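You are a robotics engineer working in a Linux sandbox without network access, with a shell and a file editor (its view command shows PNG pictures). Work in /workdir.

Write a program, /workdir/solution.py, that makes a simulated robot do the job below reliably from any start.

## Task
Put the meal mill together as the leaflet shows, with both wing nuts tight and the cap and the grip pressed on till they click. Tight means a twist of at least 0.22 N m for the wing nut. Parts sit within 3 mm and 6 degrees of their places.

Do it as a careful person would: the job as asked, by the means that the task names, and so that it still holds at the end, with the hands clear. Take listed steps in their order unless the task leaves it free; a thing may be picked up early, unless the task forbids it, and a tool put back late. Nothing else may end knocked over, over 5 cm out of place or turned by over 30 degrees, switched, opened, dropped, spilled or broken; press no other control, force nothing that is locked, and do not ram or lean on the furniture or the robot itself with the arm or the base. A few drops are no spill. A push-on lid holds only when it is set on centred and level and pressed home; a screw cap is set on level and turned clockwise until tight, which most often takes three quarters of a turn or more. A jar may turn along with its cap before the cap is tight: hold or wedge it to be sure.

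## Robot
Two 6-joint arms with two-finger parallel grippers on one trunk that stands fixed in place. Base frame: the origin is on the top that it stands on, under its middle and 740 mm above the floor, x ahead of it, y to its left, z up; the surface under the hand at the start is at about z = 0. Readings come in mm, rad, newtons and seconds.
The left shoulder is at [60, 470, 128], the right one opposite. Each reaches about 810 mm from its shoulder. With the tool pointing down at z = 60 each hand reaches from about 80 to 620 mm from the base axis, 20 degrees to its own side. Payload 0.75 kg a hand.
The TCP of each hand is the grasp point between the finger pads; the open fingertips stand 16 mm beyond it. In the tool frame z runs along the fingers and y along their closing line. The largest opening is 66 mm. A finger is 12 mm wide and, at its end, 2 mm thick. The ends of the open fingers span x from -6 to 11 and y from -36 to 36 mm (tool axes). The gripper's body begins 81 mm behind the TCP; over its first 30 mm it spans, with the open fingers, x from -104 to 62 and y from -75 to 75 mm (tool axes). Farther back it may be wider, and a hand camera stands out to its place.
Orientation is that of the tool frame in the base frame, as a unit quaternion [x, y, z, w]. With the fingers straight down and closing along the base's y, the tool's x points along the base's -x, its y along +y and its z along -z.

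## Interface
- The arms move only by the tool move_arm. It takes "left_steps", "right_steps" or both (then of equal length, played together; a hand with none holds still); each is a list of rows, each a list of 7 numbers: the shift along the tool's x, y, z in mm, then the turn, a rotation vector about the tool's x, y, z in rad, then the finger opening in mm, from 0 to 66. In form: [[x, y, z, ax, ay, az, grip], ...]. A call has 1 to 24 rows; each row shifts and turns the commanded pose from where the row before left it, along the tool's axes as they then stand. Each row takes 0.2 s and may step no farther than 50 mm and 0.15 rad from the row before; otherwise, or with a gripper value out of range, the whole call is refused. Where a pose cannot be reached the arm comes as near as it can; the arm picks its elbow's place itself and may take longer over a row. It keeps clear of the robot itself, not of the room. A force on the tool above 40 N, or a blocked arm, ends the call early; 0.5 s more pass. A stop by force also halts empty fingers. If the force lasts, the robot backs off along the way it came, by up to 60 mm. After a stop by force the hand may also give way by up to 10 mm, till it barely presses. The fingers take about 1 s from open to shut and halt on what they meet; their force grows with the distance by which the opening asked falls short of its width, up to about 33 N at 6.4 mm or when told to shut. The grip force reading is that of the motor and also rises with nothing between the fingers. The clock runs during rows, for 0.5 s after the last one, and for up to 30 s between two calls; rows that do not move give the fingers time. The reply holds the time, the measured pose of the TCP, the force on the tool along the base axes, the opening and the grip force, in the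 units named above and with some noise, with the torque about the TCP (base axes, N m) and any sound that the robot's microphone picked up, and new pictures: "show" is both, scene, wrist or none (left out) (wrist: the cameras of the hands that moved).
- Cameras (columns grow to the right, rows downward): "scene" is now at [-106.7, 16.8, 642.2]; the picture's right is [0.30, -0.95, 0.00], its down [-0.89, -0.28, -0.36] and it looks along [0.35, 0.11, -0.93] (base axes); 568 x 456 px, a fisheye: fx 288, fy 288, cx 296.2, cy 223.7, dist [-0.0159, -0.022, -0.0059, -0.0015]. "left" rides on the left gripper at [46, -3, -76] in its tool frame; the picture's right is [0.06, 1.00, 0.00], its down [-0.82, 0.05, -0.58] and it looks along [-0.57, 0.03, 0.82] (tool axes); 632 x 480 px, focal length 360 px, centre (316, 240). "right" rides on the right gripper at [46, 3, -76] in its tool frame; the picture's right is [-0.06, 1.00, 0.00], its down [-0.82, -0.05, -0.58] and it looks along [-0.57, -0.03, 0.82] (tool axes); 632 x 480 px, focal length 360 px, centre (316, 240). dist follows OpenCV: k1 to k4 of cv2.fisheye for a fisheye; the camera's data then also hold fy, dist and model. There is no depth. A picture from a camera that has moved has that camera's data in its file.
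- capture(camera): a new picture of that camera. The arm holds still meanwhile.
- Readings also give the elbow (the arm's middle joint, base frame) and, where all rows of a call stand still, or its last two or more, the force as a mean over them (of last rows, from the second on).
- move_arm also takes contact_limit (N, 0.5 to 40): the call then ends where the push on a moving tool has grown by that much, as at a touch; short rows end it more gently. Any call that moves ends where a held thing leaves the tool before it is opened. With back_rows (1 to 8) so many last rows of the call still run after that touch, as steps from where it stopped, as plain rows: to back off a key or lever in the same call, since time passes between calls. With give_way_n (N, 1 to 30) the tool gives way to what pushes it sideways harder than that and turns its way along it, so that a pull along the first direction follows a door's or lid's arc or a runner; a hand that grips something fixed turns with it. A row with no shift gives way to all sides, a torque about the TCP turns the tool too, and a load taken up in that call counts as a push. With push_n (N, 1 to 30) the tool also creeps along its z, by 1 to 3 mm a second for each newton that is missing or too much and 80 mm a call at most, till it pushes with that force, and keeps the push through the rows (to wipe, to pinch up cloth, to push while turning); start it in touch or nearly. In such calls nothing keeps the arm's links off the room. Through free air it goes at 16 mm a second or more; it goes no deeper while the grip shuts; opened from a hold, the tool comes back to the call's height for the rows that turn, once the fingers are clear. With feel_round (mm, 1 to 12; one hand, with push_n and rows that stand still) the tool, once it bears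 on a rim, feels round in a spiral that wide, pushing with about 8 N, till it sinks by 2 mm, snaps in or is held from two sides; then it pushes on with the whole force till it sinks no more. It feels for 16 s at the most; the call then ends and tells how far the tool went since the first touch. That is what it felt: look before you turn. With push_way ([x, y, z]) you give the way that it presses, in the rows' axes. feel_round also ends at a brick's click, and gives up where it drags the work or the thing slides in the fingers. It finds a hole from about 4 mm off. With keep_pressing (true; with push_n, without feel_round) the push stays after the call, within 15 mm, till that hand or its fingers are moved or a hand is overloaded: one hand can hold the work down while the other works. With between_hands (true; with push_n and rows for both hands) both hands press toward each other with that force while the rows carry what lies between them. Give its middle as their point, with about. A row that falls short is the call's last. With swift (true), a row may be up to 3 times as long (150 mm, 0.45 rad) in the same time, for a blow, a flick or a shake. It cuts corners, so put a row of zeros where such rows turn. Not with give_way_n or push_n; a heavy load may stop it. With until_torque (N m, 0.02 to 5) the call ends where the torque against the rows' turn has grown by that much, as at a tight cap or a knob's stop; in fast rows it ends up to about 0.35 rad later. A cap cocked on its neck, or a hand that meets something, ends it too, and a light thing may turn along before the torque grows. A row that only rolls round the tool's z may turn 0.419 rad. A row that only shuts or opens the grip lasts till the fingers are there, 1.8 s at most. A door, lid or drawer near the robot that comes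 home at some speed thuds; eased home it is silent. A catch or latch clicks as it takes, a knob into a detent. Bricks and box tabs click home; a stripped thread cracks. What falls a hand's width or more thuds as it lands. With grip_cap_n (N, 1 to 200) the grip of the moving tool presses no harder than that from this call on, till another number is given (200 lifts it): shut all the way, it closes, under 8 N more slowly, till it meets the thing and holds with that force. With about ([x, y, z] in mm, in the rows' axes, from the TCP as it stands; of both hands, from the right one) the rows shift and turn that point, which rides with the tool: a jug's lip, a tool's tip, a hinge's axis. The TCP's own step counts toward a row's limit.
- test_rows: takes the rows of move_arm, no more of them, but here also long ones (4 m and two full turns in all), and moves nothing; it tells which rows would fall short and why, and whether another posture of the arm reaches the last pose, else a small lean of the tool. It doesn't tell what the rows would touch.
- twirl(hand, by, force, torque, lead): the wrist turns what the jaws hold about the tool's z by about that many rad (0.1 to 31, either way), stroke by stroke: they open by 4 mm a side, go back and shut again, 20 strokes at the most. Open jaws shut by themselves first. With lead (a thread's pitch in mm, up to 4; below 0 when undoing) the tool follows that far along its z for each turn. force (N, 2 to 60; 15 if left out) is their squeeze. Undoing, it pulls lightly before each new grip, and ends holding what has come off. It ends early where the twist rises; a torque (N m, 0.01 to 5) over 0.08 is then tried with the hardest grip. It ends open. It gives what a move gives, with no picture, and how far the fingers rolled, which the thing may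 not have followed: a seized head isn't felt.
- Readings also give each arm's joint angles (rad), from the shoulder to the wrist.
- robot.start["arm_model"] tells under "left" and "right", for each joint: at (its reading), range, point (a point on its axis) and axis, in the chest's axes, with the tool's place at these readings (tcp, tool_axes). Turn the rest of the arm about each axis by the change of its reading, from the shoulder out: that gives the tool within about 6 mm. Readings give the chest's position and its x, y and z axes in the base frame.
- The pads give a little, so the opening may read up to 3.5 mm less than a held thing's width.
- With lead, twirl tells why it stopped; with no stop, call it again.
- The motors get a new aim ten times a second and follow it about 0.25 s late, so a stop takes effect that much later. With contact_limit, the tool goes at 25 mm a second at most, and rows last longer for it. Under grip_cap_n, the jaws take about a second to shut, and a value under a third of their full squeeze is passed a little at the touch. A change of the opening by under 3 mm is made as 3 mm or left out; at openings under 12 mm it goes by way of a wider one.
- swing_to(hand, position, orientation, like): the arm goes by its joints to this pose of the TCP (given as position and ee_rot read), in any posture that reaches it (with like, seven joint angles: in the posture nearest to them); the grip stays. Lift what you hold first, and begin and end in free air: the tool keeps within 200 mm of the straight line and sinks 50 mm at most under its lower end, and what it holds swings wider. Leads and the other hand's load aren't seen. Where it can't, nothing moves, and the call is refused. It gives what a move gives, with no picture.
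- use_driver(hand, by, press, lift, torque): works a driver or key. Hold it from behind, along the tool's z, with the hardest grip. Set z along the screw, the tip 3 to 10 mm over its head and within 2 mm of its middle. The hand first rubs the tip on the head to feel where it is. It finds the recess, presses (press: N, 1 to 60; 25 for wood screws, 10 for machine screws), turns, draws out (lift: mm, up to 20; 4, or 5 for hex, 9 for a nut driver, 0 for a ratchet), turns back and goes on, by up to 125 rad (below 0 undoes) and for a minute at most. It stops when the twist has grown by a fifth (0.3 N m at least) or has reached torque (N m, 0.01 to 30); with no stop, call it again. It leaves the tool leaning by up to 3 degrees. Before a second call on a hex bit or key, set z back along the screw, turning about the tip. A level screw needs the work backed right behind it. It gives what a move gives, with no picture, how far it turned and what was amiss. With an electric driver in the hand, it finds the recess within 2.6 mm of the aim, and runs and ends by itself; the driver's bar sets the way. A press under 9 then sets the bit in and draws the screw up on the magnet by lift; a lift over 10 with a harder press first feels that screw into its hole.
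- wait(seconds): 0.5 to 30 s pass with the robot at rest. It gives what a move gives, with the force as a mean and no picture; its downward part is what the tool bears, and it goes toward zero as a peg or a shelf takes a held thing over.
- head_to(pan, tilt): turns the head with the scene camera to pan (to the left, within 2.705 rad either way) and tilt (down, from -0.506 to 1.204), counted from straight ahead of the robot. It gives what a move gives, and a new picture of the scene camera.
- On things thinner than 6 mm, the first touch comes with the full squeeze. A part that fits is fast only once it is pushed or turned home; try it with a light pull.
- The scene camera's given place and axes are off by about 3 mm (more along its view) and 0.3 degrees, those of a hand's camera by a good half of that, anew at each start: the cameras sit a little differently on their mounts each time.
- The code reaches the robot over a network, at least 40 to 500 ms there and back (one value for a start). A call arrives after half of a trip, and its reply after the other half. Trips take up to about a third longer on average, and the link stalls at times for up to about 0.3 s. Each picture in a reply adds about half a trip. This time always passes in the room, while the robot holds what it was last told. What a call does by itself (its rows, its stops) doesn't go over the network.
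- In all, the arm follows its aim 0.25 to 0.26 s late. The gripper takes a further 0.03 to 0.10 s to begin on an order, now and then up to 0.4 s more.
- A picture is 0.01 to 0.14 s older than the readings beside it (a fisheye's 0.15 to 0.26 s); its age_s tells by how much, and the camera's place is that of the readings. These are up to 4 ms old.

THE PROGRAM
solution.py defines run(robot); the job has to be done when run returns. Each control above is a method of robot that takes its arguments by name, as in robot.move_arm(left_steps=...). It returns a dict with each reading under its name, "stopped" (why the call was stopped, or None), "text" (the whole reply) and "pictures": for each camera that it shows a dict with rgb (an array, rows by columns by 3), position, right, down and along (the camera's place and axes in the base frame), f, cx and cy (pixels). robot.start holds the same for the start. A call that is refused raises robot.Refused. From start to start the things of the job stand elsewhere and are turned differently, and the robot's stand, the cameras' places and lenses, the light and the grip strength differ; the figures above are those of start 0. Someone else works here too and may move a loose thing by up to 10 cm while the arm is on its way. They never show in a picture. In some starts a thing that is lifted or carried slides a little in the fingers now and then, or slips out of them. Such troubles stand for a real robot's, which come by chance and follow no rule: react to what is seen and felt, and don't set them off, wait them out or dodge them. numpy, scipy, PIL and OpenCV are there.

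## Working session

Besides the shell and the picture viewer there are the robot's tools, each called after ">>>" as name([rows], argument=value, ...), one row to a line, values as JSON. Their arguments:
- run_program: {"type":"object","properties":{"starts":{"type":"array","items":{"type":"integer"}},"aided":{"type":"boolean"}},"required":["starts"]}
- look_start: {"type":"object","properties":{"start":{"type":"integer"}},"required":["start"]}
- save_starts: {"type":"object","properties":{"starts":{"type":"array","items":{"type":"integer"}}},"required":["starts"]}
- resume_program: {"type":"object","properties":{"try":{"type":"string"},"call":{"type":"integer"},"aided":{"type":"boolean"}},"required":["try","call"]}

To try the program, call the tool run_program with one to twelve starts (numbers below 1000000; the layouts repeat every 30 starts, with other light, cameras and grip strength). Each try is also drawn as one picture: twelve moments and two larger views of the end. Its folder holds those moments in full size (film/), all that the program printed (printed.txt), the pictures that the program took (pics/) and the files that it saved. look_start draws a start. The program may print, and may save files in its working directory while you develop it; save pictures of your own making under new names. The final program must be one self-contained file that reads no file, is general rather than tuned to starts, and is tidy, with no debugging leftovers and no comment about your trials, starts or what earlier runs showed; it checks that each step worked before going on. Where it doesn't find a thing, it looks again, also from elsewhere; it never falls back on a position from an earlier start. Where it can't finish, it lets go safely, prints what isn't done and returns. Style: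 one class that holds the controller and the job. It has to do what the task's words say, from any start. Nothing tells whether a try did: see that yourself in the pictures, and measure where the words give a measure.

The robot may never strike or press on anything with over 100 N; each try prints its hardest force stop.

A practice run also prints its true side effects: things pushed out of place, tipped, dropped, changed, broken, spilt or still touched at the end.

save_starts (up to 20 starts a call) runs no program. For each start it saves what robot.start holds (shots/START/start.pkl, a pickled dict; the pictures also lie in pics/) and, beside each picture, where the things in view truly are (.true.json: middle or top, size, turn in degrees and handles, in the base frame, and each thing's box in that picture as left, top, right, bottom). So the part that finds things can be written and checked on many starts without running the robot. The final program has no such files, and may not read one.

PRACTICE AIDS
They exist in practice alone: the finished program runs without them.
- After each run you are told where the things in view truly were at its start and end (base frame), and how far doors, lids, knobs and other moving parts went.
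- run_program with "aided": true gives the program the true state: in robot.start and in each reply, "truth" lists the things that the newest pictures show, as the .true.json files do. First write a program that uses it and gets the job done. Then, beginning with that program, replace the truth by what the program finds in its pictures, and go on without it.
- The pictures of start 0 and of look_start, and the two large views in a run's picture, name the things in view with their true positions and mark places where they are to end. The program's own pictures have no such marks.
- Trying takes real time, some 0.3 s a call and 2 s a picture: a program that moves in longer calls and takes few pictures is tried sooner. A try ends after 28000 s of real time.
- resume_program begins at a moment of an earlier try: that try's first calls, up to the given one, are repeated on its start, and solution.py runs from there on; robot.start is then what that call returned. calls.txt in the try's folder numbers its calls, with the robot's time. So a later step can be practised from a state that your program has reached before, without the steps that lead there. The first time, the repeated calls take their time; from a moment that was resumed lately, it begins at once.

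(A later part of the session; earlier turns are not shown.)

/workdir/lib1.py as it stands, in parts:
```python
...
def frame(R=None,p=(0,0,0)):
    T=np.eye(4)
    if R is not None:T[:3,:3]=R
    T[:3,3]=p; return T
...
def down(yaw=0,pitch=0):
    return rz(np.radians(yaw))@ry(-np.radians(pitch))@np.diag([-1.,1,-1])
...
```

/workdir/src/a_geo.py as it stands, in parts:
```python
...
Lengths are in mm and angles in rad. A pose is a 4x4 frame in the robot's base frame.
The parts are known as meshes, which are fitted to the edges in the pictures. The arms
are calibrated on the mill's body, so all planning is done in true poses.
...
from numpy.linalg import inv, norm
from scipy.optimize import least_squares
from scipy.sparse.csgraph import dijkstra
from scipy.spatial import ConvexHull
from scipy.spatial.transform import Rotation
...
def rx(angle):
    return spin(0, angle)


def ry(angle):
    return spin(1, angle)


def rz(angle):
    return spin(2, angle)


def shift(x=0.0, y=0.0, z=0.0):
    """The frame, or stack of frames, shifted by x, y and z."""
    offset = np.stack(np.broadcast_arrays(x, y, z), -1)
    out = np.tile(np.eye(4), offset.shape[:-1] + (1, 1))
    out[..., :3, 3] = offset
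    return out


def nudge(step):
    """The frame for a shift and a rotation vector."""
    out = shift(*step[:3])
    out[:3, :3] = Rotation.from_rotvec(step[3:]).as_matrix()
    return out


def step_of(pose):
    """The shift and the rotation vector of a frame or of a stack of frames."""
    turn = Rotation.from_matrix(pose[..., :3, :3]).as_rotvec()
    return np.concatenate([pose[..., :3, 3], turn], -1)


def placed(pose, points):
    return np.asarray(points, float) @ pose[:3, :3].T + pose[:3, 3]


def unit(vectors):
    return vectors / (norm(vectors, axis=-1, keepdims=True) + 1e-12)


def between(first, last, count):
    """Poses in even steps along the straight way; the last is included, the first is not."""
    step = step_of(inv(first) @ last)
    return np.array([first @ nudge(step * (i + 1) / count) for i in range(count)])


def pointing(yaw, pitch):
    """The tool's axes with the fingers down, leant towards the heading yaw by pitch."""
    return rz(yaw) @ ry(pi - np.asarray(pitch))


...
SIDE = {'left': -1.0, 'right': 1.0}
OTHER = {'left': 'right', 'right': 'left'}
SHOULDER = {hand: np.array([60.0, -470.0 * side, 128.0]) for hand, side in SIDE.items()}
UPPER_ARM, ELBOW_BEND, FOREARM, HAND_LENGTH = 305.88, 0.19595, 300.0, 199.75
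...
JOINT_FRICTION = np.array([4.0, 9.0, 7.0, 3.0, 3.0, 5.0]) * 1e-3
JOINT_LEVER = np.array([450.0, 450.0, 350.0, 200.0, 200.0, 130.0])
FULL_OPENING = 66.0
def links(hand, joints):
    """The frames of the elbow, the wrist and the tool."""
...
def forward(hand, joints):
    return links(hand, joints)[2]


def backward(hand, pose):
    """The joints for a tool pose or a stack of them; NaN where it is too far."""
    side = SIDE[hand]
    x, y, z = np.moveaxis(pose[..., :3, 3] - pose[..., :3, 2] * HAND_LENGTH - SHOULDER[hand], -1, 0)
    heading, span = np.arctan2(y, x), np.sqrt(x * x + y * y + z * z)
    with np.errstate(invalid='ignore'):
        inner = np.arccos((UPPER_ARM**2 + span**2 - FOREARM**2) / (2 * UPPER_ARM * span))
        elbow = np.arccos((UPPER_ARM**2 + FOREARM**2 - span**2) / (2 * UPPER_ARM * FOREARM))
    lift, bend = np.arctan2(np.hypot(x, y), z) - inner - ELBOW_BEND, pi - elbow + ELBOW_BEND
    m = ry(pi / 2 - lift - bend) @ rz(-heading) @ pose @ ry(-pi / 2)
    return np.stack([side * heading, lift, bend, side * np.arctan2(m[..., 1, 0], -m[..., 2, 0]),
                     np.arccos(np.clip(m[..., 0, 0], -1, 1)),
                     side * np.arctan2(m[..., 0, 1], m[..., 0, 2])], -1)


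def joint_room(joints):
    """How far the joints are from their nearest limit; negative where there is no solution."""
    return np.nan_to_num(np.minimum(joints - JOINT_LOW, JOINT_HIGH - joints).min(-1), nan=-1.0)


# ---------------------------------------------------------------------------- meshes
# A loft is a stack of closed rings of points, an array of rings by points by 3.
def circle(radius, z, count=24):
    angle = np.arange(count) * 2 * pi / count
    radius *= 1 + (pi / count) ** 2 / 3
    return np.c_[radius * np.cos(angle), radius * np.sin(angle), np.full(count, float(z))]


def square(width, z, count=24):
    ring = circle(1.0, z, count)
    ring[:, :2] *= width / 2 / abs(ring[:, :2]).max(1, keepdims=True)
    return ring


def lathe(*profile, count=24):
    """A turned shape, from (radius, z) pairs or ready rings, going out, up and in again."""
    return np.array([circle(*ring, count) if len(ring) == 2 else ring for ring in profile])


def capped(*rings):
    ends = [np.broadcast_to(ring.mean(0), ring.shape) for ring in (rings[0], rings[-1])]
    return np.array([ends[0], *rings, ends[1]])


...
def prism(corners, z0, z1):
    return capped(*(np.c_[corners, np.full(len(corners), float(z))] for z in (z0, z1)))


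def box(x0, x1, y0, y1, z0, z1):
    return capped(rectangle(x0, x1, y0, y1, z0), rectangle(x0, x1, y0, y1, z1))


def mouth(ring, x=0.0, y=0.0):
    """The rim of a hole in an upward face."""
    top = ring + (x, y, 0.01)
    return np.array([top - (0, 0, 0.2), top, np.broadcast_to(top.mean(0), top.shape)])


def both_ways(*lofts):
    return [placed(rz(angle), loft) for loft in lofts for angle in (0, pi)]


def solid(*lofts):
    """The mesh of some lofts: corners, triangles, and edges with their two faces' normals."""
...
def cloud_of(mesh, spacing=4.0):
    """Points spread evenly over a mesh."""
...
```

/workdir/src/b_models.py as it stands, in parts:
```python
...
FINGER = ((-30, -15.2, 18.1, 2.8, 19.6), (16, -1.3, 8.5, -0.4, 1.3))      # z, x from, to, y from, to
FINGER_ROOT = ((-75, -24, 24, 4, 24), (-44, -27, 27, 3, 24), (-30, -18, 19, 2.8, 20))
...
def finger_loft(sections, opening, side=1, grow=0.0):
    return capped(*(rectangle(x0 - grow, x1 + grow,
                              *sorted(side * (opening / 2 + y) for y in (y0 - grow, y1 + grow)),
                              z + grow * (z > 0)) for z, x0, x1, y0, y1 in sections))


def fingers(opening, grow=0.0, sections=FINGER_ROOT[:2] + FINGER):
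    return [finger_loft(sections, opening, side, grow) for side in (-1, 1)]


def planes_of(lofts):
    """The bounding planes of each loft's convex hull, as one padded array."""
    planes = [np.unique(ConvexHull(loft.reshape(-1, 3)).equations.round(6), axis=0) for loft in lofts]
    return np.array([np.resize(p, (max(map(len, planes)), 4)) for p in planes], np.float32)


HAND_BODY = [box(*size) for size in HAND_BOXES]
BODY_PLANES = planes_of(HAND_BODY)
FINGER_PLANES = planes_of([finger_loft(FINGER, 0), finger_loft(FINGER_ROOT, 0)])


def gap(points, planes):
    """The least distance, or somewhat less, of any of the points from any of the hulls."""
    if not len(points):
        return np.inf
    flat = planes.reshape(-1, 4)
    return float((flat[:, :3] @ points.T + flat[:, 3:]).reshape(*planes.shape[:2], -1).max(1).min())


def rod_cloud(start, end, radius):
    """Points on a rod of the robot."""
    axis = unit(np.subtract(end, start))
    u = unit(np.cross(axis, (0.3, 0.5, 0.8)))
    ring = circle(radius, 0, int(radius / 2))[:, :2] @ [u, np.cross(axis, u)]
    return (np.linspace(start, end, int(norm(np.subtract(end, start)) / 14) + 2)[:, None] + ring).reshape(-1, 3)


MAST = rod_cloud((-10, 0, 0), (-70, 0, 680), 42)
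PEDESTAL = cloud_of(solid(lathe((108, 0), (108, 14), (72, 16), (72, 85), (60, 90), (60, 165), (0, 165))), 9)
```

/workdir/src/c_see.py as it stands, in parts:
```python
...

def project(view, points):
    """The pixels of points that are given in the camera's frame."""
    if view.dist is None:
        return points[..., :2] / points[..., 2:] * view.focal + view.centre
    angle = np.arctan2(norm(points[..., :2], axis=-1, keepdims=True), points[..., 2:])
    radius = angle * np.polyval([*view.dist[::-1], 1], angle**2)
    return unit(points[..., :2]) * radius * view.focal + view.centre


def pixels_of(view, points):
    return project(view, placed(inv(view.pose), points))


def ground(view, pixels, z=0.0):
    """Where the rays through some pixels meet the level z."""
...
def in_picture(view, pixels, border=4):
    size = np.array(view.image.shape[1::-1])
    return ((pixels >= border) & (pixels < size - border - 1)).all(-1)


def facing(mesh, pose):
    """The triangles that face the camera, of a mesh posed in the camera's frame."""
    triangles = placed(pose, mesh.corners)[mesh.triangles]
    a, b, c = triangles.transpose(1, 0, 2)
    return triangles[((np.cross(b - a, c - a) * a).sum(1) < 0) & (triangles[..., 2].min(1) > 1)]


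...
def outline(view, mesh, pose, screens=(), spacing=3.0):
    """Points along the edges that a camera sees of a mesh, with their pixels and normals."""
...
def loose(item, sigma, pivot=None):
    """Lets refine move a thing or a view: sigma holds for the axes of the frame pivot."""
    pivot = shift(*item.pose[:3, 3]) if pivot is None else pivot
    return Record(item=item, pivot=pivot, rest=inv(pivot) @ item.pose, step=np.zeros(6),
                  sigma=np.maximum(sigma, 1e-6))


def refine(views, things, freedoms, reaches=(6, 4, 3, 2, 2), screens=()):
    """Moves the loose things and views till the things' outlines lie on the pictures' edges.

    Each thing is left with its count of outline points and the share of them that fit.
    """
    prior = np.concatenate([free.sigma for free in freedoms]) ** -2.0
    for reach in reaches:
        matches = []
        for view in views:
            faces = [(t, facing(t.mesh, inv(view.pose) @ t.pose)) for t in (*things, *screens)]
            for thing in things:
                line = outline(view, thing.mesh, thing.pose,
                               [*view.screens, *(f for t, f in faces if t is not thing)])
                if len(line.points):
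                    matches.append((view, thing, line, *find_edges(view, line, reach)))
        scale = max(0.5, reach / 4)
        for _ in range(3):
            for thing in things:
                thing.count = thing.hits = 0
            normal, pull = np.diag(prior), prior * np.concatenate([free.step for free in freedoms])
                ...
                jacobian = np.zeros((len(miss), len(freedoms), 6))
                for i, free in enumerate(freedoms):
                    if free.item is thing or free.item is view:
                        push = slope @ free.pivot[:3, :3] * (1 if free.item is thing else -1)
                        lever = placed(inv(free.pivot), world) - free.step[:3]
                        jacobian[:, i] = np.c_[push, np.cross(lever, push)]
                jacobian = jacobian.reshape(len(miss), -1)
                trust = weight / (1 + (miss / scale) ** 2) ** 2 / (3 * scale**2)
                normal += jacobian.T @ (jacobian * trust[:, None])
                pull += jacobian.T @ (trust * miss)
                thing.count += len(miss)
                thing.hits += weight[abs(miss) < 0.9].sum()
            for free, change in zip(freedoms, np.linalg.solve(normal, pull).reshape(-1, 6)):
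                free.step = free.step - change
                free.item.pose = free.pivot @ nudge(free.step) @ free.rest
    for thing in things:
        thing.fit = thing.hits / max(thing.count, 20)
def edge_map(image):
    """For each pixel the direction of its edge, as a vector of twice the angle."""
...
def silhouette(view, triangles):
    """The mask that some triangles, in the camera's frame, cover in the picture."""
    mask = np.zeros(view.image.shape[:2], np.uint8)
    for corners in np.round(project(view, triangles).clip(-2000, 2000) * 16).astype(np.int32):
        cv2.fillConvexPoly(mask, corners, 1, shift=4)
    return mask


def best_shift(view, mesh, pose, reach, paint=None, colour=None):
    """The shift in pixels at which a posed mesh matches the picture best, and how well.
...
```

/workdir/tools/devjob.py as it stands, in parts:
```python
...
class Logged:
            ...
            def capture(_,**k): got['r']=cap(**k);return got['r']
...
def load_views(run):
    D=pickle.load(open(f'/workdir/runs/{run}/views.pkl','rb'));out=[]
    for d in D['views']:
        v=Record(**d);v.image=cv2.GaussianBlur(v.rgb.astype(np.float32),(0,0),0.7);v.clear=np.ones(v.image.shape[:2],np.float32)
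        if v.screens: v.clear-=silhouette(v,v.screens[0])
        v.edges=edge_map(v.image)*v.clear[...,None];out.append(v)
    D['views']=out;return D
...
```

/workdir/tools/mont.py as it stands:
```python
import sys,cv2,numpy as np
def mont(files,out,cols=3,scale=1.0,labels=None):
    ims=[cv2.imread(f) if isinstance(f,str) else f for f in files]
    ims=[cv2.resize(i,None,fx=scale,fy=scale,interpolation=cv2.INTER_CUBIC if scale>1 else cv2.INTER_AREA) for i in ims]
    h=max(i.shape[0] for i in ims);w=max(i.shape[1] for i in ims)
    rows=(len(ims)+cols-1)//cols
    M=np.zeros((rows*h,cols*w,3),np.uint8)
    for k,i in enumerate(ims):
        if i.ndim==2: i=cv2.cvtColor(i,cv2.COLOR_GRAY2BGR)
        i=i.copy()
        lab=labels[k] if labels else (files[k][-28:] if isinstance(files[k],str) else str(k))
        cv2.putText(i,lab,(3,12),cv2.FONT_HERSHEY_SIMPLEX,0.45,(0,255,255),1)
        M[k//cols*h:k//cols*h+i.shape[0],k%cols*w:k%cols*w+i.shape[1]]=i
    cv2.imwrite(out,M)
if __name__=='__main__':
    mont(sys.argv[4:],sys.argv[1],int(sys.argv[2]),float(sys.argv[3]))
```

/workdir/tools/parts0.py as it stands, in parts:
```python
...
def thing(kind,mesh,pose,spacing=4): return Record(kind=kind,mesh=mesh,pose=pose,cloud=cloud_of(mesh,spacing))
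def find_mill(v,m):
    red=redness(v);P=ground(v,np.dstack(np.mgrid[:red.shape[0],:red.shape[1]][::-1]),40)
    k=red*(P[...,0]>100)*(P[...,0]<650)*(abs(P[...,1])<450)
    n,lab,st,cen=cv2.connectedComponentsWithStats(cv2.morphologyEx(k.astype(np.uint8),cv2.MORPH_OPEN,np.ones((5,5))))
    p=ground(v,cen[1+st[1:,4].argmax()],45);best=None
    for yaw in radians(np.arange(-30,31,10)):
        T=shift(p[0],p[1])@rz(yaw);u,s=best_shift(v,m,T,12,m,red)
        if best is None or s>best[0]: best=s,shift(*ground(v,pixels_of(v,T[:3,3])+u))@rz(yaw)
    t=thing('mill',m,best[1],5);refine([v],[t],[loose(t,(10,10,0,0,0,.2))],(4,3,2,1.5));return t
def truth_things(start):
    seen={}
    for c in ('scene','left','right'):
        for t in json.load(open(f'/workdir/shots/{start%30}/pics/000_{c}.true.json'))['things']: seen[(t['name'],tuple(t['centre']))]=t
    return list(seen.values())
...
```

View /workdir/view/a.png

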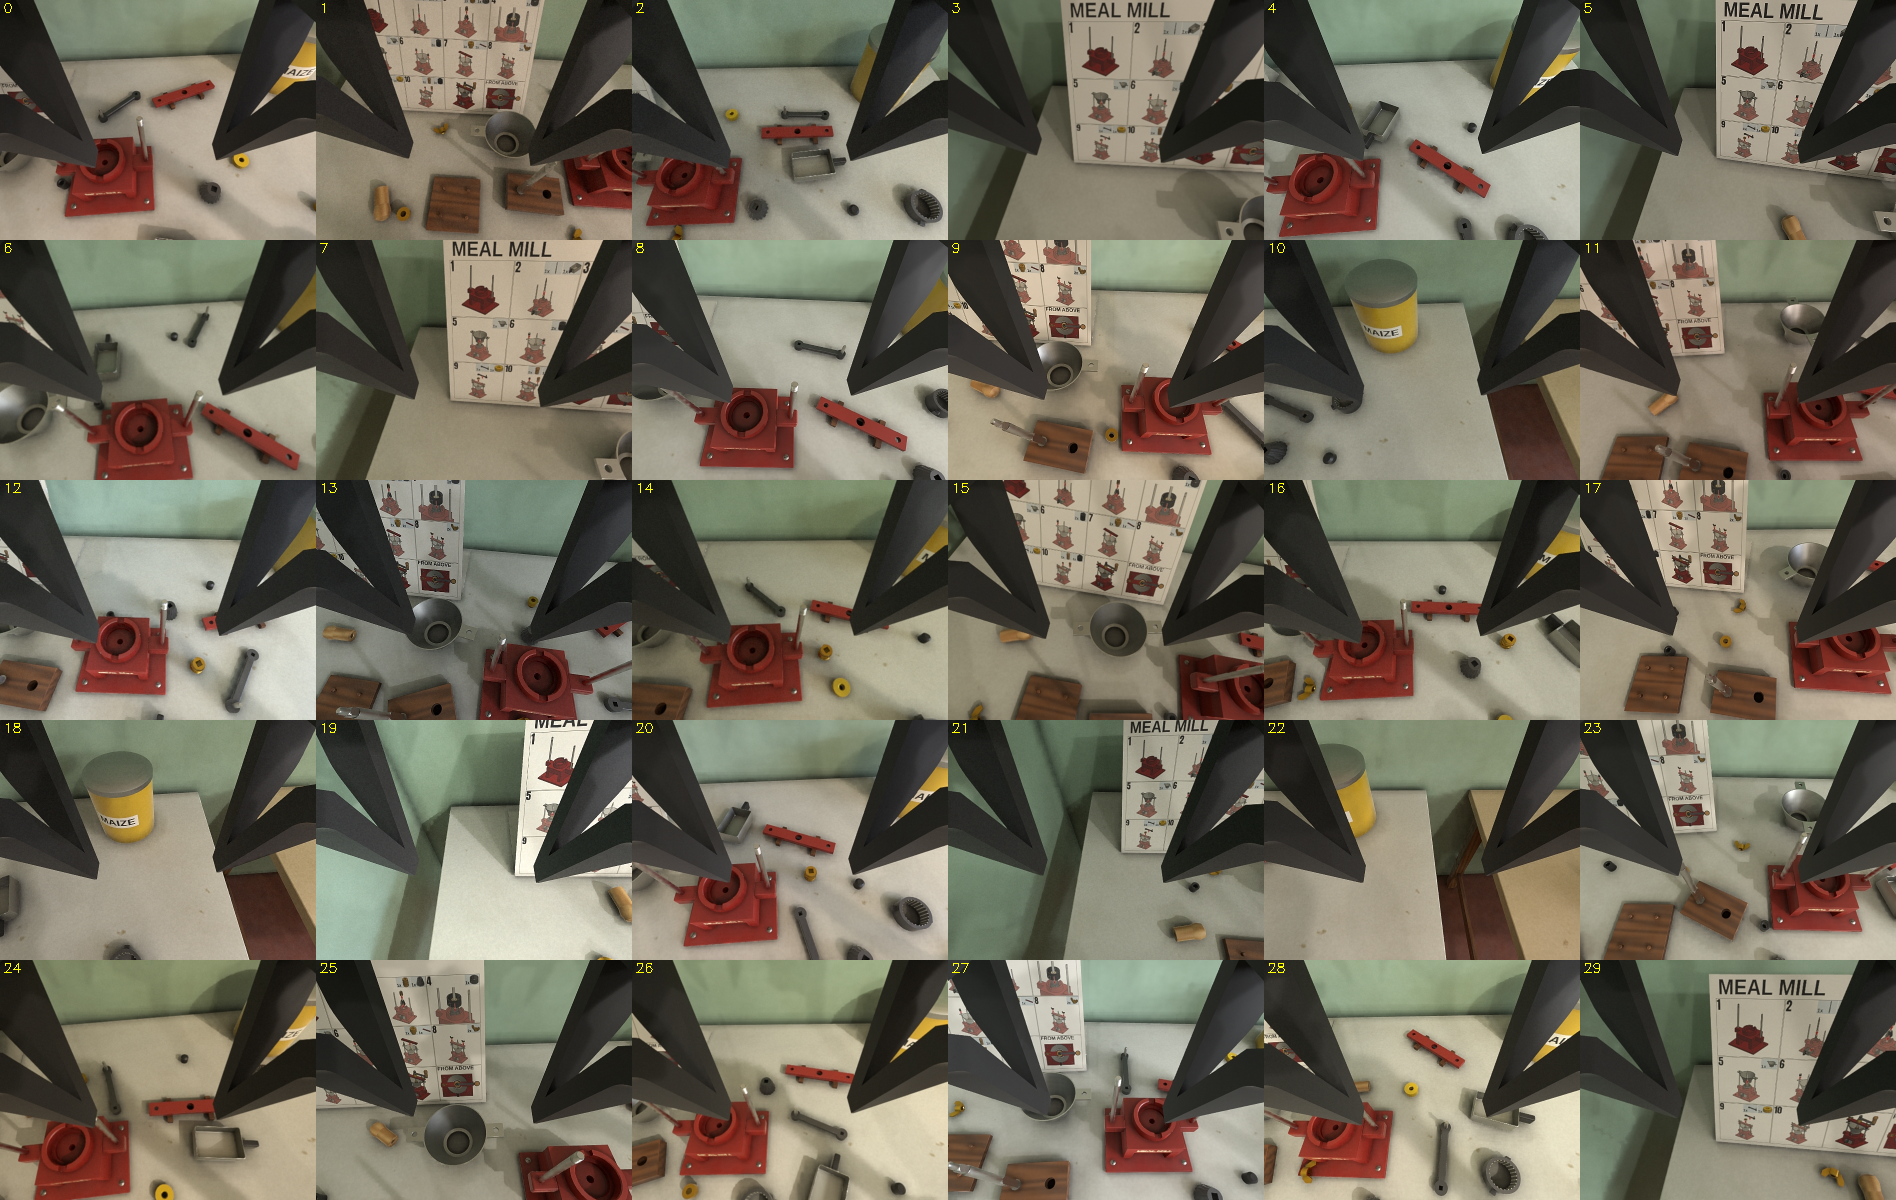

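```bash
cd /workdir; mkdir -p build; cat > src/b_parts.py <<'E'


# ------------------------------------------------------------------------- the parts
# Each has its origin in the middle of its bottom. Ears, lugs and wings lie along y.

ROUND = 24
PITCHES = (0, -12, 12, -24, 24, -33, 33, -40, 40, -44, 46, 50, 54)
STEEP_PITCHES = (*PITCHES, -50, -60, 62, -72, 72, -84, 84)


def pinches(width, spots, depth, pitches=PITCHES, headings=(0,)):
    """Grips that close on a spot of a part, depth behind the fingertips. The first spot is best."""
    return [Record(width=width, cost=0.3 * rank + abs(pitch) / 100,
                   pose=shift(*spot) @ pointing(radians(heading), radians(pitch)) @ shift(-3, 0, depth - 16))
            for rank, spot in enumerate(spots) for heading in headings for pitch in pitches]


def round_pinches(width, z, depth=5, headings=(0,)):
    """Grips across a turned part; those off its axis are for when it lies on its side."""
    return [*pinches(width, [(0, 0, z)], depth, STEEP_PITCHES, headings),
            *(grip for x in (-2.5, 2.5) for grip in pinches(width, [(x, 0, z)], depth, (-43, -40, 47, 50), headings))]


def kind_of(colour, lofts, order=ROUND, tilts=(0,), grips=(), painted=None):
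    """A kind of thing. It looks the same at order turns, and can rest at these tilts about y."""
    mesh = solid(*lofts)
    middle = (mesh.corners.min(0) + mesh.corners.max(0)) / 2
    rests = [ry(radians(tilt)) @ shift(*-middle) for tilt in tilts]
    cloud = cloud_of(mesh, 3.0 if len(grips) or len(lofts) > 9 else 6.0)
    return Record(colour=colour, mesh=mesh, paint=solid(*lofts[:painted]), cloud=cloud, middle=middle,
                  radius=norm(mesh.corners - middle, axis=1).max(), order=order,
                  rests=[shift(z=-placed(rest, mesh.corners)[:, 2].min()) @ rest for rest in rests],
                  grips=[g for g in grips if gap(placed(inv(g.pose), cloud), BODY_PLANES) > 8])


def collar_half(inner, outer, z0, z1, notch):
    rings = []
    for share in np.linspace(0, 1, 13):
        radius, z = np.array([(inner, z0), (inner, z1), (outer, z1), (outer, z0)]).T
        angle = share * pi + (1 - 2 * share) * np.arcsin(notch / radius)
        rings.append(np.c_[radius * np.cos(angle), radius * np.sin(angle), z])
    return capped(*rings)


def tray_ring(inset, z):
    x, y0, y1, c = 29 - inset, inset - 28, 60 - inset, 1.5
    return np.array([(c - x, y0, z), (x - c, y0, z), (x, y0 + c, z), (x, y1 - c, z),
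                     (x - c, y1, z), (c - x, y1, z), (-x, y1 - c, z), (-x, y0 + c, z)], float)


POST = 75.0
CRANK_ARM = 110.0
WING = placed(rz(pi / 2) @ rx(pi / 2),
              prism([(7.5, 2), (12, 3), (19, 12), (19, 20), (12.3, 21), (7.5, 13)], -2, 2))
WALL_PINCHES = [Record(width=2.0, cost=0.1 + abs(pitch) / 100 + abs(abs(side) - 30) / 200,
                       pose=rz(radians(side)) @ shift(48.5, 0, 47) @ ry(radians(24))
                       @ pointing(way * pi / 2, radians(pitch)) @ shift(-3, 0, -8))
                for side in (-45, -30, -15, 0, 15, 30, 45) for way in (-1, 1) for pitch in (-20, 0, 20, 35)]

KINDS = {
    'mill': kind_of('red', [
        box(-75.2, 59.9, -85.2, 85.2, 0, 5.5), box(-50.1, 50.1, -50.1, 50.1, 46.3, 73),
        lathe((37.5, 73), (37.5, 87.4), (29.9, 87.4), (29.9, 79.3), (24.2, 79.3), (24.2, 73.1), (4.85, 73.1),
              (4.85, 73.05), count=32),
        *both_ways(box(-50.1, 50.1, 34.2, 50.1, 5.5, 46.3), box(-11.7, 11.7, 50.1, 87, 49.5, 73),
                   collar_half(29.9, 37.5, 87.4, 95.1, 6.3),
                   lathe((3.9, 73), (3.9, 208), (2.9, 209.8), (0, 209.8), count=16) + (0, POST, 0))], 1),
    'pan': kind_of('dark', [
        box(-4.7, 4.7, -60, -28, 10, 32),
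        capped(tray_ring(0, 0), tray_ring(0, 34), tray_ring(1.2, 34), tray_ring(1.2, 1.2))], 1,
        grips=pinches(9.4, [(0, -43, 22), (0, -48, 22)], 10, (0, -15, 15, -25, 25, -35, 35, 45), (90, 270)),
        painted=1),
    'shaft': kind_of('steel', [
        lathe((0, 0), (3.2, 0), (4.5, 2), (4.5, 20), (8, 20), (8, 25.5), square(10, 25.5), square(10, 89),
              (5, 96.6), (5, 165.5), square(7, 165.5), square(7, 178.7), (3, 183), (3, 193.4), (1.2, 196),
              (0, 196))], 4, (91.2,),
        pinches(10, [(0, 0, 145), (0, 0, 110)], 12, STEEP_PITCHES, (0, 22, 45, 68))),
    'cone burr': kind_of('dark', [
        lathe((0, 0), (21.3, 0), (13.2, 33), (12.5, 34), square(10.6, 34), square(10.6, 0))], 4, (0, 104, 180),
        pinches(30, [(0, 0, 24), (0, 0, 16)], 8, STEEP_PITCHES, range(0, 90, 15))),
    'worm': kind_of('gold', [
        lathe((0, 0), (11.6, 0), (11.6, 32), square(10.5, 32), square(10.5, 0))], 4, (0, 90, 180),
        pinches(23, [(0, 0, 19)], 8, STEEP_PITCHES, range(0, 90, 15))),
    'ring burr': kind_of('dark', [
        lathe((23.8, 0), (29.2, 0), (29.2, 28), (23.8, 28), (23.8, 0), count=32),
        *both_ways(box(-4.8, 4.8, 28.5, 36, 8.4, 17.7))], 2, (0,),
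        pinches(58, [(0, 0, 20), (0, 0, 16)], 8, STEEP_PITCHES, range(45, 136, 9))),
    'hopper': kind_of('steel', [
        lathe((30.5, 0), (34, 0), (34, 12), (58, 66), (56.6, 66), (30.6, 12.7), (23.5, 12.7), (23.5, 10),
              (30.5, 10), (30.5, 0), count=32),
        *both_ways(box(-13.5, 13.5, 56.5, 88, 61.2, 66), mouth(circle(4.95, 66), 0, POST))], 2,
        grips=WALL_PINCHES),
    'spacer': kind_of('dark', [lathe((4.3, 0), (9, 0), (9, 20), (4.5, 20), (4.3, 0))], ROUND, (0, 90),
                      round_pinches(18, 12, 6)),
    'bridge': kind_of('red', [
        box(-14, 14, -90.2, 90.2, 0, 10), mouth(circle(8.1, 10)), *both_ways(mouth(circle(4.8, 10), 0, POST))], 2,
        grips=pinches(28, [(0, 0, 5), (0, 20, 5), (0, -20, 5)], 4, PITCHES[:9], (90,))),
    'bush': kind_of('gold', [
        lathe((5.2, 0), (8, 0), (8, 10), (12.1, 10), (12.1, 22), (5.2, 22), (5.2, 0))], ROUND, (0, 90, 180),
        [*round_pinches(24, 16.5, 4), *pinches(24, [(0, 0, 14)], 4, (-140, -130, 130, 140))]),
    'wing nut': kind_of('gold', [lathe((4.3, 0), (8, 0), (8, 11), (4.3, 11), (4.3, 0)), *both_ways(WING)], 2,
                        (0, 90), round_pinches(38, 16)),
    'setting ring': kind_of('gold', [lathe((5.2, 0), (16.4, 0), (16.4, 14), (5.3, 14), (5.2, 0))], ROUND, (0, 90),
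                            round_pinches(32, 9)),
    'crank': kind_of('dark', [
        lathe((0, 0), (12, 0), (12, 14), square(7.3, 14), square(7.3, 0)), box(8, CRANK_ARM - 7, -7, 7, 5, 13),
        lathe((0, 0), (11, 0), (11, 14), (0, 14)) + (CRANK_ARM, 0, 0),
        lathe((3.9, 14), (3.9, 42.5), (2.5, 45), (0, 45), count=16) + (CRANK_ARM, 0, 0)], 1,
        grips=pinches(14, [(30, 0, 9), (45, 0, 9), (65, 0, 9)], 5, PITCHES[:9], (0, 180)), painted=3),
    'grip': kind_of('wood', [
        lathe((0, 1), (4.2, 1), (4.2, 0), (13.1, 0), (13.1, 34.5), (15.6, 47.4), (13.3, 57), (8, 60), (0, 60))],
        ROUND, (0, 87), [*pinches(26, [(0, 0, 26)], 8, STEEP_PITCHES), *pinches(31, [(0, 0, 45)], 10)]),
    'cap': kind_of('dark', [lathe((0, 1), (3.2, 1), (3.2, 0), (10, 0), (10, 16), (6, 20), (0, 20))], ROUND,
                   (0, 90, 180), [*round_pinches(20, 10, 6), *pinches(20, [(0, 0, 9)], 5, (-140, -130, 130, 140))]),
    'block': kind_of('brown', [box(-35, 35, -55, 55, 0, 26)], 2),
    'board': kind_of('brown', [box(-50, 50, -50, 50, 0, 12)], 4),
}
E
cat > tools/dev.py.new <<'E'
"""dev helpers: load the pieces in src/ as one namespace, draw overlays, fit dimensions"""
import sys,glob,pickle,os,time,json,linecache
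sys.path[:0]=['/workdir','/workdir/tools']
SOURCE=''.join(open(_f).read() for _f in sorted(glob.glob('/workdir/src/[a-z]_*.py')))
linecache.cache['full.py']=(len(SOURCE),None,SOURCE.splitlines(True),'full.py')
exec(compile(SOURCE,'full.py','exec'))
E
tail -n +6 tools/dev.py >> tools/dev.py.new; mv tools/dev.py.new tools/dev.py
cat > tools/col.py <<'E'
from devjob import *
t0=time.time()
for n,k in KINDS.items(): print(n,len(k.cloud),len(k.grips),len(k.mesh.triangles),round(k.radius))
D=load_views('012_start20')
NAME={'meal pan':'pan','mill shaft':'shaft','feed worm':'worm','crank grip':'grip','shaft cap':'cap'}
import collections
S=collections.defaultdict(list)
for v in D['views'][1:]:
    P=ground(v,np.dstack(np.mgrid[:480:4,:632:4][::-1]));k=(abs(P[...,0]-300)<330)&(abs(P[...,1])<550)&(v.clear[::4,::4]>0)
    tab=np.median(v.image[::4,::4][k],axis=0)
    for t in v.truth:
        n=NAME.get(t['name'],t['name']);K=KINDS[n]
        if t['tilt']>5 and n!='grip': 
            if n!='wing nut': continue
        c=np.array(t['centre']);T=shift(c[0],c[1],0)@rz(radians(t['yaw'])+(pi/2 if n in('bridge','hopper') else 0))@K.rests[0]
        if n in('grip','wing nut'): m=solid(lathe((0,-4),(5,-4),(5,4),(0,4)));T=shift(*c)
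        else: m=K.paint;T=shift(z=t['foot_top_z'][0])@T
        if n=='shaft': continue
        if placed(inv(v.pose),c)[2]<50: continue
        mask=cv2.erode(silhouette(v,facing(m,inv(v.pose)@T)),np.ones((5,5)))*v.clear
        if mask.sum()>15: S[n].append(np.median(v.image[mask>0],axis=0)/tab)
for n,l in S.items():
    l=np.array(l);f=np.c_[l.max(1),l[:,1]/l[:,0],l[:,2]/l[:,0]];print(n,len(l),*np.percentile(f,[15,50,85],axis=0).T)
E
time python tools/col.py
```

```text
mill 14022 0 912 151
pan 2609 30 80 68
shaft 982 128 672 98
cone burr 885 240 216 27
worm 609 120 168 20
ring burr 1484 440 288 37
hopper 4953 56 752 95
spacer 280 28 192 13
bridge 1622 27 232 91
bush 368 32 288 16
wing nut 282 28 240 21
setting ring 432 28 192 18
crank 986 51 360 70
grip 794 33 336 33
cap 214 32 240 14
block 674 0 16 66
board 642 0 16 71
cone burr 24 [0.33 0.38 0.45] [0.99 0.99 1.01] [0.98 1.01 1.04]
ring burr 26 [0.36 0.38 0.46] [0.97 0.99 1.01] [0.95 1.   1.04]
worm 32 [0.68 0.76 0.84] [0.74 0.75 0.79] [0.24 0.26 0.43]
hopper 35 [0.49 0.66 0.81] [0.98 1.   1.03] [0.93 0.97 1.01]
spacer 33 [0.27 0.33 0.67] [0.98 0.99 1.02] [0.96 1.   1.05]
bridge 36 [0.74 0.82 0.93] [0.4  0.42 0.51] [0.36 0.38 0.49]
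bush 25 [0.71 0.87 1.3 ] [0.75 0.77 0.83] [0.24 0.26 0.34]
setting ring 9 [0.59 1.12 1.3 ] [0.86 0.86 0.96] [0.27 0.37 0.9 ]
crank 37 [0.41 0.47 0.66] [0.96 0.99 1.01] [0.94 1.   1.07]
cap 23 [0.28 0.33 0.38] [0.97 0.99 1.01] [0.95 1.01 1.06]
pan 27 [0.33 0.4  0.67] [1.   1.03 1.07] [0.96 1.03 1.13]
wing nut 14 [0.44 0.62 0.73] [0.73 0.76 0.82] [0.25 0.31 0.4 ]
grip 4 [0.81 0.88 1.01] [0.78 0.79 0.81] [0.52 0.54 0.61]
real	0m4.735s
user	0m3.953s
sys	0m0.828s
```

```bash
cd /workdir; python - <<'E'
import re
s=open('src/a_geo.py').read()
s=s.replace("from scipy.optimize import","from scipy.ndimage import percentile_filter\nfrom scipy.optimize import").replace("import ConvexHull","import ConvexHull, cKDTree")
s=s.replace('''        inner = np.arccos((UPPER_ARM**2 + span**2 - FOREARM**2) / (2 * UPPER_ARM * span))''','''        inner = np.arccos((UPPER_ARM**2 + span**2 - FOREARM**2) / (2 * UPPER_ARM * span))''')
s=s.replace('''def between(first''','''def box_corners(points):
    return np.array(list(product(*zip(points.min(0), points.max(0)))))


def between(first''')
s=s.replace('''# ---------------------------------------------------------------------------- meshes''','''def reading_pose(reply, hand):
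    pose = shift(*reply[hand + '_position'])
    pose[:3, :3] = Rotation.from_quat(reply[hand + '_ee_rot']).as_matrix()
    return pose


# ---------------------------------------------------------------------------- meshes''')
open('src/a_geo.py','w').write(s)
s=open('src/b_models.py').read()
s=s.replace('''FINGER_PLANES = planes_of([finger_loft(FINGER, 0), finger_loft(FINGER_ROOT, 0)])
''','''FINGER_PLANES = planes_of([finger_loft(FINGER, 0), finger_loft(FINGER_ROOT, 0)])
HAND_CLOUD = cloud_of(solid(*HAND_BODY, *fingers(FULL_OPENING)), 10)
HAND_CORNERS = np.unique(np.concatenate([loft[1:-1].reshape(-1, 3) for loft in (*HAND_BODY, *fingers(1.0))]), axis=0)
''')
open('src/b_models.py','w').write(s)
s=open('src/c_see.py').read()
s=s.replace('''def project(view''','''def camera_pose(picture):
    pose = shift(*picture['position'])
    pose[:3, :3] = Rotation.from_matrix(np.c_[picture['right'], picture['down'], picture['along']]).as_matrix()
    return pose


def project(view''',1)
s=s.replace('''def refine(views, things, freedoms, reaches=(6, 4, 3, 2, 2), screens=()):
    """Moves the loose things and views till the things' outlines lie on the pictures' edges.

    Each thing is left with its count of outline points and the share of them that fit.
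''','''def refine(views, things, freedoms, reaches=(6, 4, 3, 2, 2), screens=(), focus=None):
    """Moves the loose things and views till the things' outlines lie on the pictures' edges.

    Edges near the point focus count most. Each thing is left with its count of outline
    points and the share of them that fit.
''')
s=s.replace("facing(t.mesh, inv","facing(t.kind.mesh, inv").replace("outline(view, thing.mesh, thing.pose,","outline(view, thing.kind.mesh, thing.pose,")
s=s.replace('''                normal += jacobian.T''','''                if focus is not None:
                    trust /= 1 + (norm(world - focus, axis=1) / 60) ** 2
                normal += jacobian.T''')
s+='''

def above(values, limit, softness=0.08):
    return np.clip((values - limit) / softness + 0.5, 0, 1)


def colour_maps(image, clear, table):
    """How well each pixel matches each of the things' colours, judged against the table's."""
    colour = (image + 3) / (table + 3)
    value = colour.max(2)
    coarse = cv2.resize(np.where(clear > 0, value, 1), None, fx=0.1, fy=0.1, interpolation=cv2.INTER_AREA)
    value /= cv2.resize(percentile_filter(coarse, 70, 21).clip(0.6, 1.5), value.shape[::-1])
    green, blue = colour[..., 1] / colour[..., 0], colour[..., 2] / colour[..., 1]
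    grey = above(green, 0.87) * above(blue, 0.82)
    warm = above(green, 0.56) * above(0.9, green)
    maps = {'dark': grey * above(0.62, value, 0.16), 'steel': grey * above(0.86, value, 0.2),
            'gold': above(green, 0.56) * above(0.6, blue, 0.14), 'red': above(0.56, green),
            'wood': warm * above(blue, 0.54) * above(0.84, blue) * above(value, 0.58, 0.2),
            'brown': warm * above(blue, 0.66) * above(0.8, value, 0.2)}
    return {name: (match * clear).astype(np.float32) for name, match in maps.items()}


def scale_at(view, point):
    """Pixels per mm."""
    return view.focal / norm(point - view.pose[:3, 3])


def middle_of(thing):
    return placed(thing.pose, thing.kind.middle)


def match(views, kind, pose):
    """How well a thing at this pose suits the views, from 0 to about 1."""
    return np.mean([best_shift(view, kind.mesh, pose, 0, kind.paint, view.colours[kind.colour])[1]
                    for view in views])


def locate(views, thing, starts, reach, sigma, level=True, keep=3):
    """Tries a thing near each of the start poses and leaves it where it suits the views best.

    From a start it may shift by reach mm: on its level, or else across the first view.
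    """
    view, kind, trials = views[0], thing.kind, []
    for pose in starts:
        middle = placed(pose, kind.middle)
        scale = scale_at(view, middle)
        offset, score = best_shift(view, kind.mesh, pose, int(reach * scale), kind.paint, view.colours[kind.colour])
        moved = (ground(view, pixels_of(view, middle) + offset, middle[2]) - middle if level
                 else view.pose[:3, :2] @ offset / scale)
        trials.append((score, shift(*moved) @ pose))
    results = []
    for _, pose in sorted(trials, key=lambda trial: -trial[0])[:keep]:
        thing.pose = pose
        refine(views, [thing], [loose(thing, sigma, shift(*middle_of(thing)))], (6, 4, 3, 2))
        results.append((match(views, kind, thing.pose), thing.fit, thing.pose))
    thing.score, thing.fit, thing.pose = max(results, key=lambda result: result[0] + result[1])
    return thing.score


def resting_poses(kind, x, y, z=0.0, step=20):
    """The ways that a thing can rest with its middle over a spot, in turns of step degrees."""
    poses = []
    for rest in kind.rests:
        span = 360 // kind.order if abs(rest[2, 2]) > 0.9 else 360
        poses += [shift(x, y, z) @ rz(radians(yaw)) @ rest for yaw in range(0, span, step)]
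    return poses
'''
open('src/c_see.py','w').write(s)
E
cat > src/d_job.py <<'E'


# --------------------------------------------------------------------------- the job

DOWN = np.array([0.0, 0.0, -1.0])
ROOM_LOW, ROOM_HIGH = np.array([-900.0, -900.0, -9.0]), np.array([395.0, 740.0, 2000.0])
WORK_AREA = np.array(list(product(range(-320, 321, 40), range(-500, 501, 40), [10])), float)
APPROACH = 55.0


def stage(name, base, seat, gates, entry=None, way=DOWN, drop=2.0, order=None):
    """One part's place in the frame of its base, and the way in.

    Gates are the distances before the seat at which it has to find a close fit, and entry
    is where it is still clear of everything. It may be let go drop mm before the seat.
    """
    return Record(name=name, base=base, seat=seat, gates=gates, entry=entry or gates[0] + 22, way=np.array(way),
                  drop=drop, order=order or KINDS[name].order)


STAGES = [
    stage('shaft', 'mill', shift(z=53), (20,), 55),
    stage('pan', 'mill', shift(-16, 0, 6.5) @ rz(-pi / 2), (94,), 104, (1.0, 0, 0)),
    stage('cone burr', 'shaft', shift(z=25.5), (170, 140, 70), drop=20),
    stage('worm', 'shaft', shift(z=59.5), (136, 106, 36), drop=12),
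    stage('ring burr', 'mill', shift(z=79.3) @ rz(pi / 2), (16,), 195, drop=6),
    stage('hopper', 'mill', shift(z=96.5), (52, 11), 178),
    stage('spacer', 'mill', shift(0, POST, 162.5), (47,)),
    stage('spacer', 'mill', shift(0, -POST, 162.5), (47,)),
    stage('bridge', 'mill', shift(z=182.5), (66, 27)),
    stage('bush', 'shaft', shift(z=129.5), (66, 36, 10)),
    stage('wing nut', 'mill', shift(0, POST, 192.5), (17,), order=ROUND),
    stage('wing nut', 'mill', shift(0, -POST, 192.5), (17,), order=ROUND),
    stage('setting ring', 'shaft', shift(z=151.5), (44, 14)),
    stage('crank', 'shaft', shift(z=165.5), (30, 17)),
    stage('cap', 'shaft', shift(z=179.5), (16,)),
    stage('grip', 'crank', shift(CRANK_ARM, 0, 14), (31,)),
]


class Assembler:
    """Controls both arms and does the job."""

    def __init__(self, robot):
        self.robot = robot
        self.random = np.random.default_rng(0)
        self.things = []
        self.sightings = []
        self.table_colour = {}
        self.mill = None
        self.arms = {}
        for hand in SIDE:
            read = reading_pose(robot.start, hand)
            lens = inv(read) @ camera_pose(robot.start['pictures'][hand])
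            self.arms[hand] = Record(
                given_lens=lens, lens=lens, offsets=np.zeros(6), mount=np.eye(4), trim=np.eye(4), aim=read,
                joints=backward(hand, read), way=np.zeros(6), lag=np.zeros(6), order=FULL_OPENING,
                opening=robot.start[hand + '_opening'], load=None, held=None,
                rest=backward(hand, shift(250, -450 * SIDE[hand], 330) @ pointing(0.3 * SIDE[hand], 0)))

    # ------------------------------------------------------------------------ moving

    def pose_at(self, hand, joints=None):
        """The true pose of the tool at these joint readings, or at the present ones."""
        arm = self.arms[hand]
        return forward(hand, (arm.joints if joints is None else joints) + arm.offsets) @ arm.mount @ arm.trim

    def joints_for(self, hand, pose):
        arm = self.arms[hand]
        return backward(hand, pose @ inv(arm.mount @ arm.trim)) - arm.offsets

    def note(self, reply):
        """Takes in the readings of a reply."""
        self.reply = reply
        for hand, arm in self.arms.items():
            self.note_pose(hand, reading_pose(reply, hand))
            arm.opening = reply[hand + '_opening']

    def note_pose(self, hand, read):
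        arm = self.arms[hand]
        joints = backward(hand, read)
        arm.joints = np.where(np.isnan(joints), arm.joints, joints)
        if arm.load is not None:
            arm.load.pose = self.pose_at(hand) @ arm.held

    def send(self, hand, aims, **options):
        """Commands a row for each aim. Returns whether all of them were carried out."""
        arm, rows = self.arms[hand], []
        for aim in aims:
            step = step_of(inv(arm.aim) @ aim)
            count = int(max(norm(step[:3]) / 49, norm(step[3:]) / 0.148)) + 1
            for pose in between(arm.aim, aim, count):
                rows.append([*map(float, step_of(inv(arm.aim) @ pose)), float(arm.order)])
                arm.aim = pose
        for first in range(0, len(rows), 24):
            reply = self.robot.move_arm(**{hand + '_steps': rows[first:first + 24]}, **options)
            self.note(reply)
            if reply['stopped'] or 'as far as the arm can' in reply['text']:
                arm.aim = reading_pose(reply, hand)
                return False
        return True

    def follow(self, hand, path, touching=False, **options):
        """Leads the joints along a path, allowing for their sag and for their friction."""
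        arm, aims = self.arms[hand], []
        last, run = arm.joints, np.zeros(6)
        for joints in path:
            change, last = joints - last, joints
            arm.way = np.clip(arm.way + change / 0.002, -1, 1)
            run = np.where(run * change < 0, 0, run) + change
            aims.append(joints + arm.lag + JOINT_FRICTION * arm.way)
        done = self.send(hand, forward(hand, aims), **options)
        if done and not touching:
            arm.lag = np.clip(arm.lag + 0.8 * (abs(run) > 0.005) * (last - arm.joints), -0.06, 0.06)
        return done

    def straight(self, hand, pose, pace=10.0, **options):
        """Moves the tool along a straight line, by about pace mm a row."""
        start = self.pose_at(hand)
        step = step_of(inv(start) @ pose)
        count = int(max(norm(step[:3]), 200 * norm(step[3:])) / pace) + 1
        path = self.joints_for(hand, between(start, pose, count))
        path = path[np.cumsum(joint_room(path) < -0.12) == 0]
        return len(path) > 0 and self.follow(hand, path, **options) and len(path) == count

    def error_from(self, hand, pose, way=DOWN):
        """How far the tool is from a pose; an error along way counts half."""
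        error = step_of(inv(pose) @ self.pose_at(hand))
        offset = pose[:3, :3] @ error[:3]
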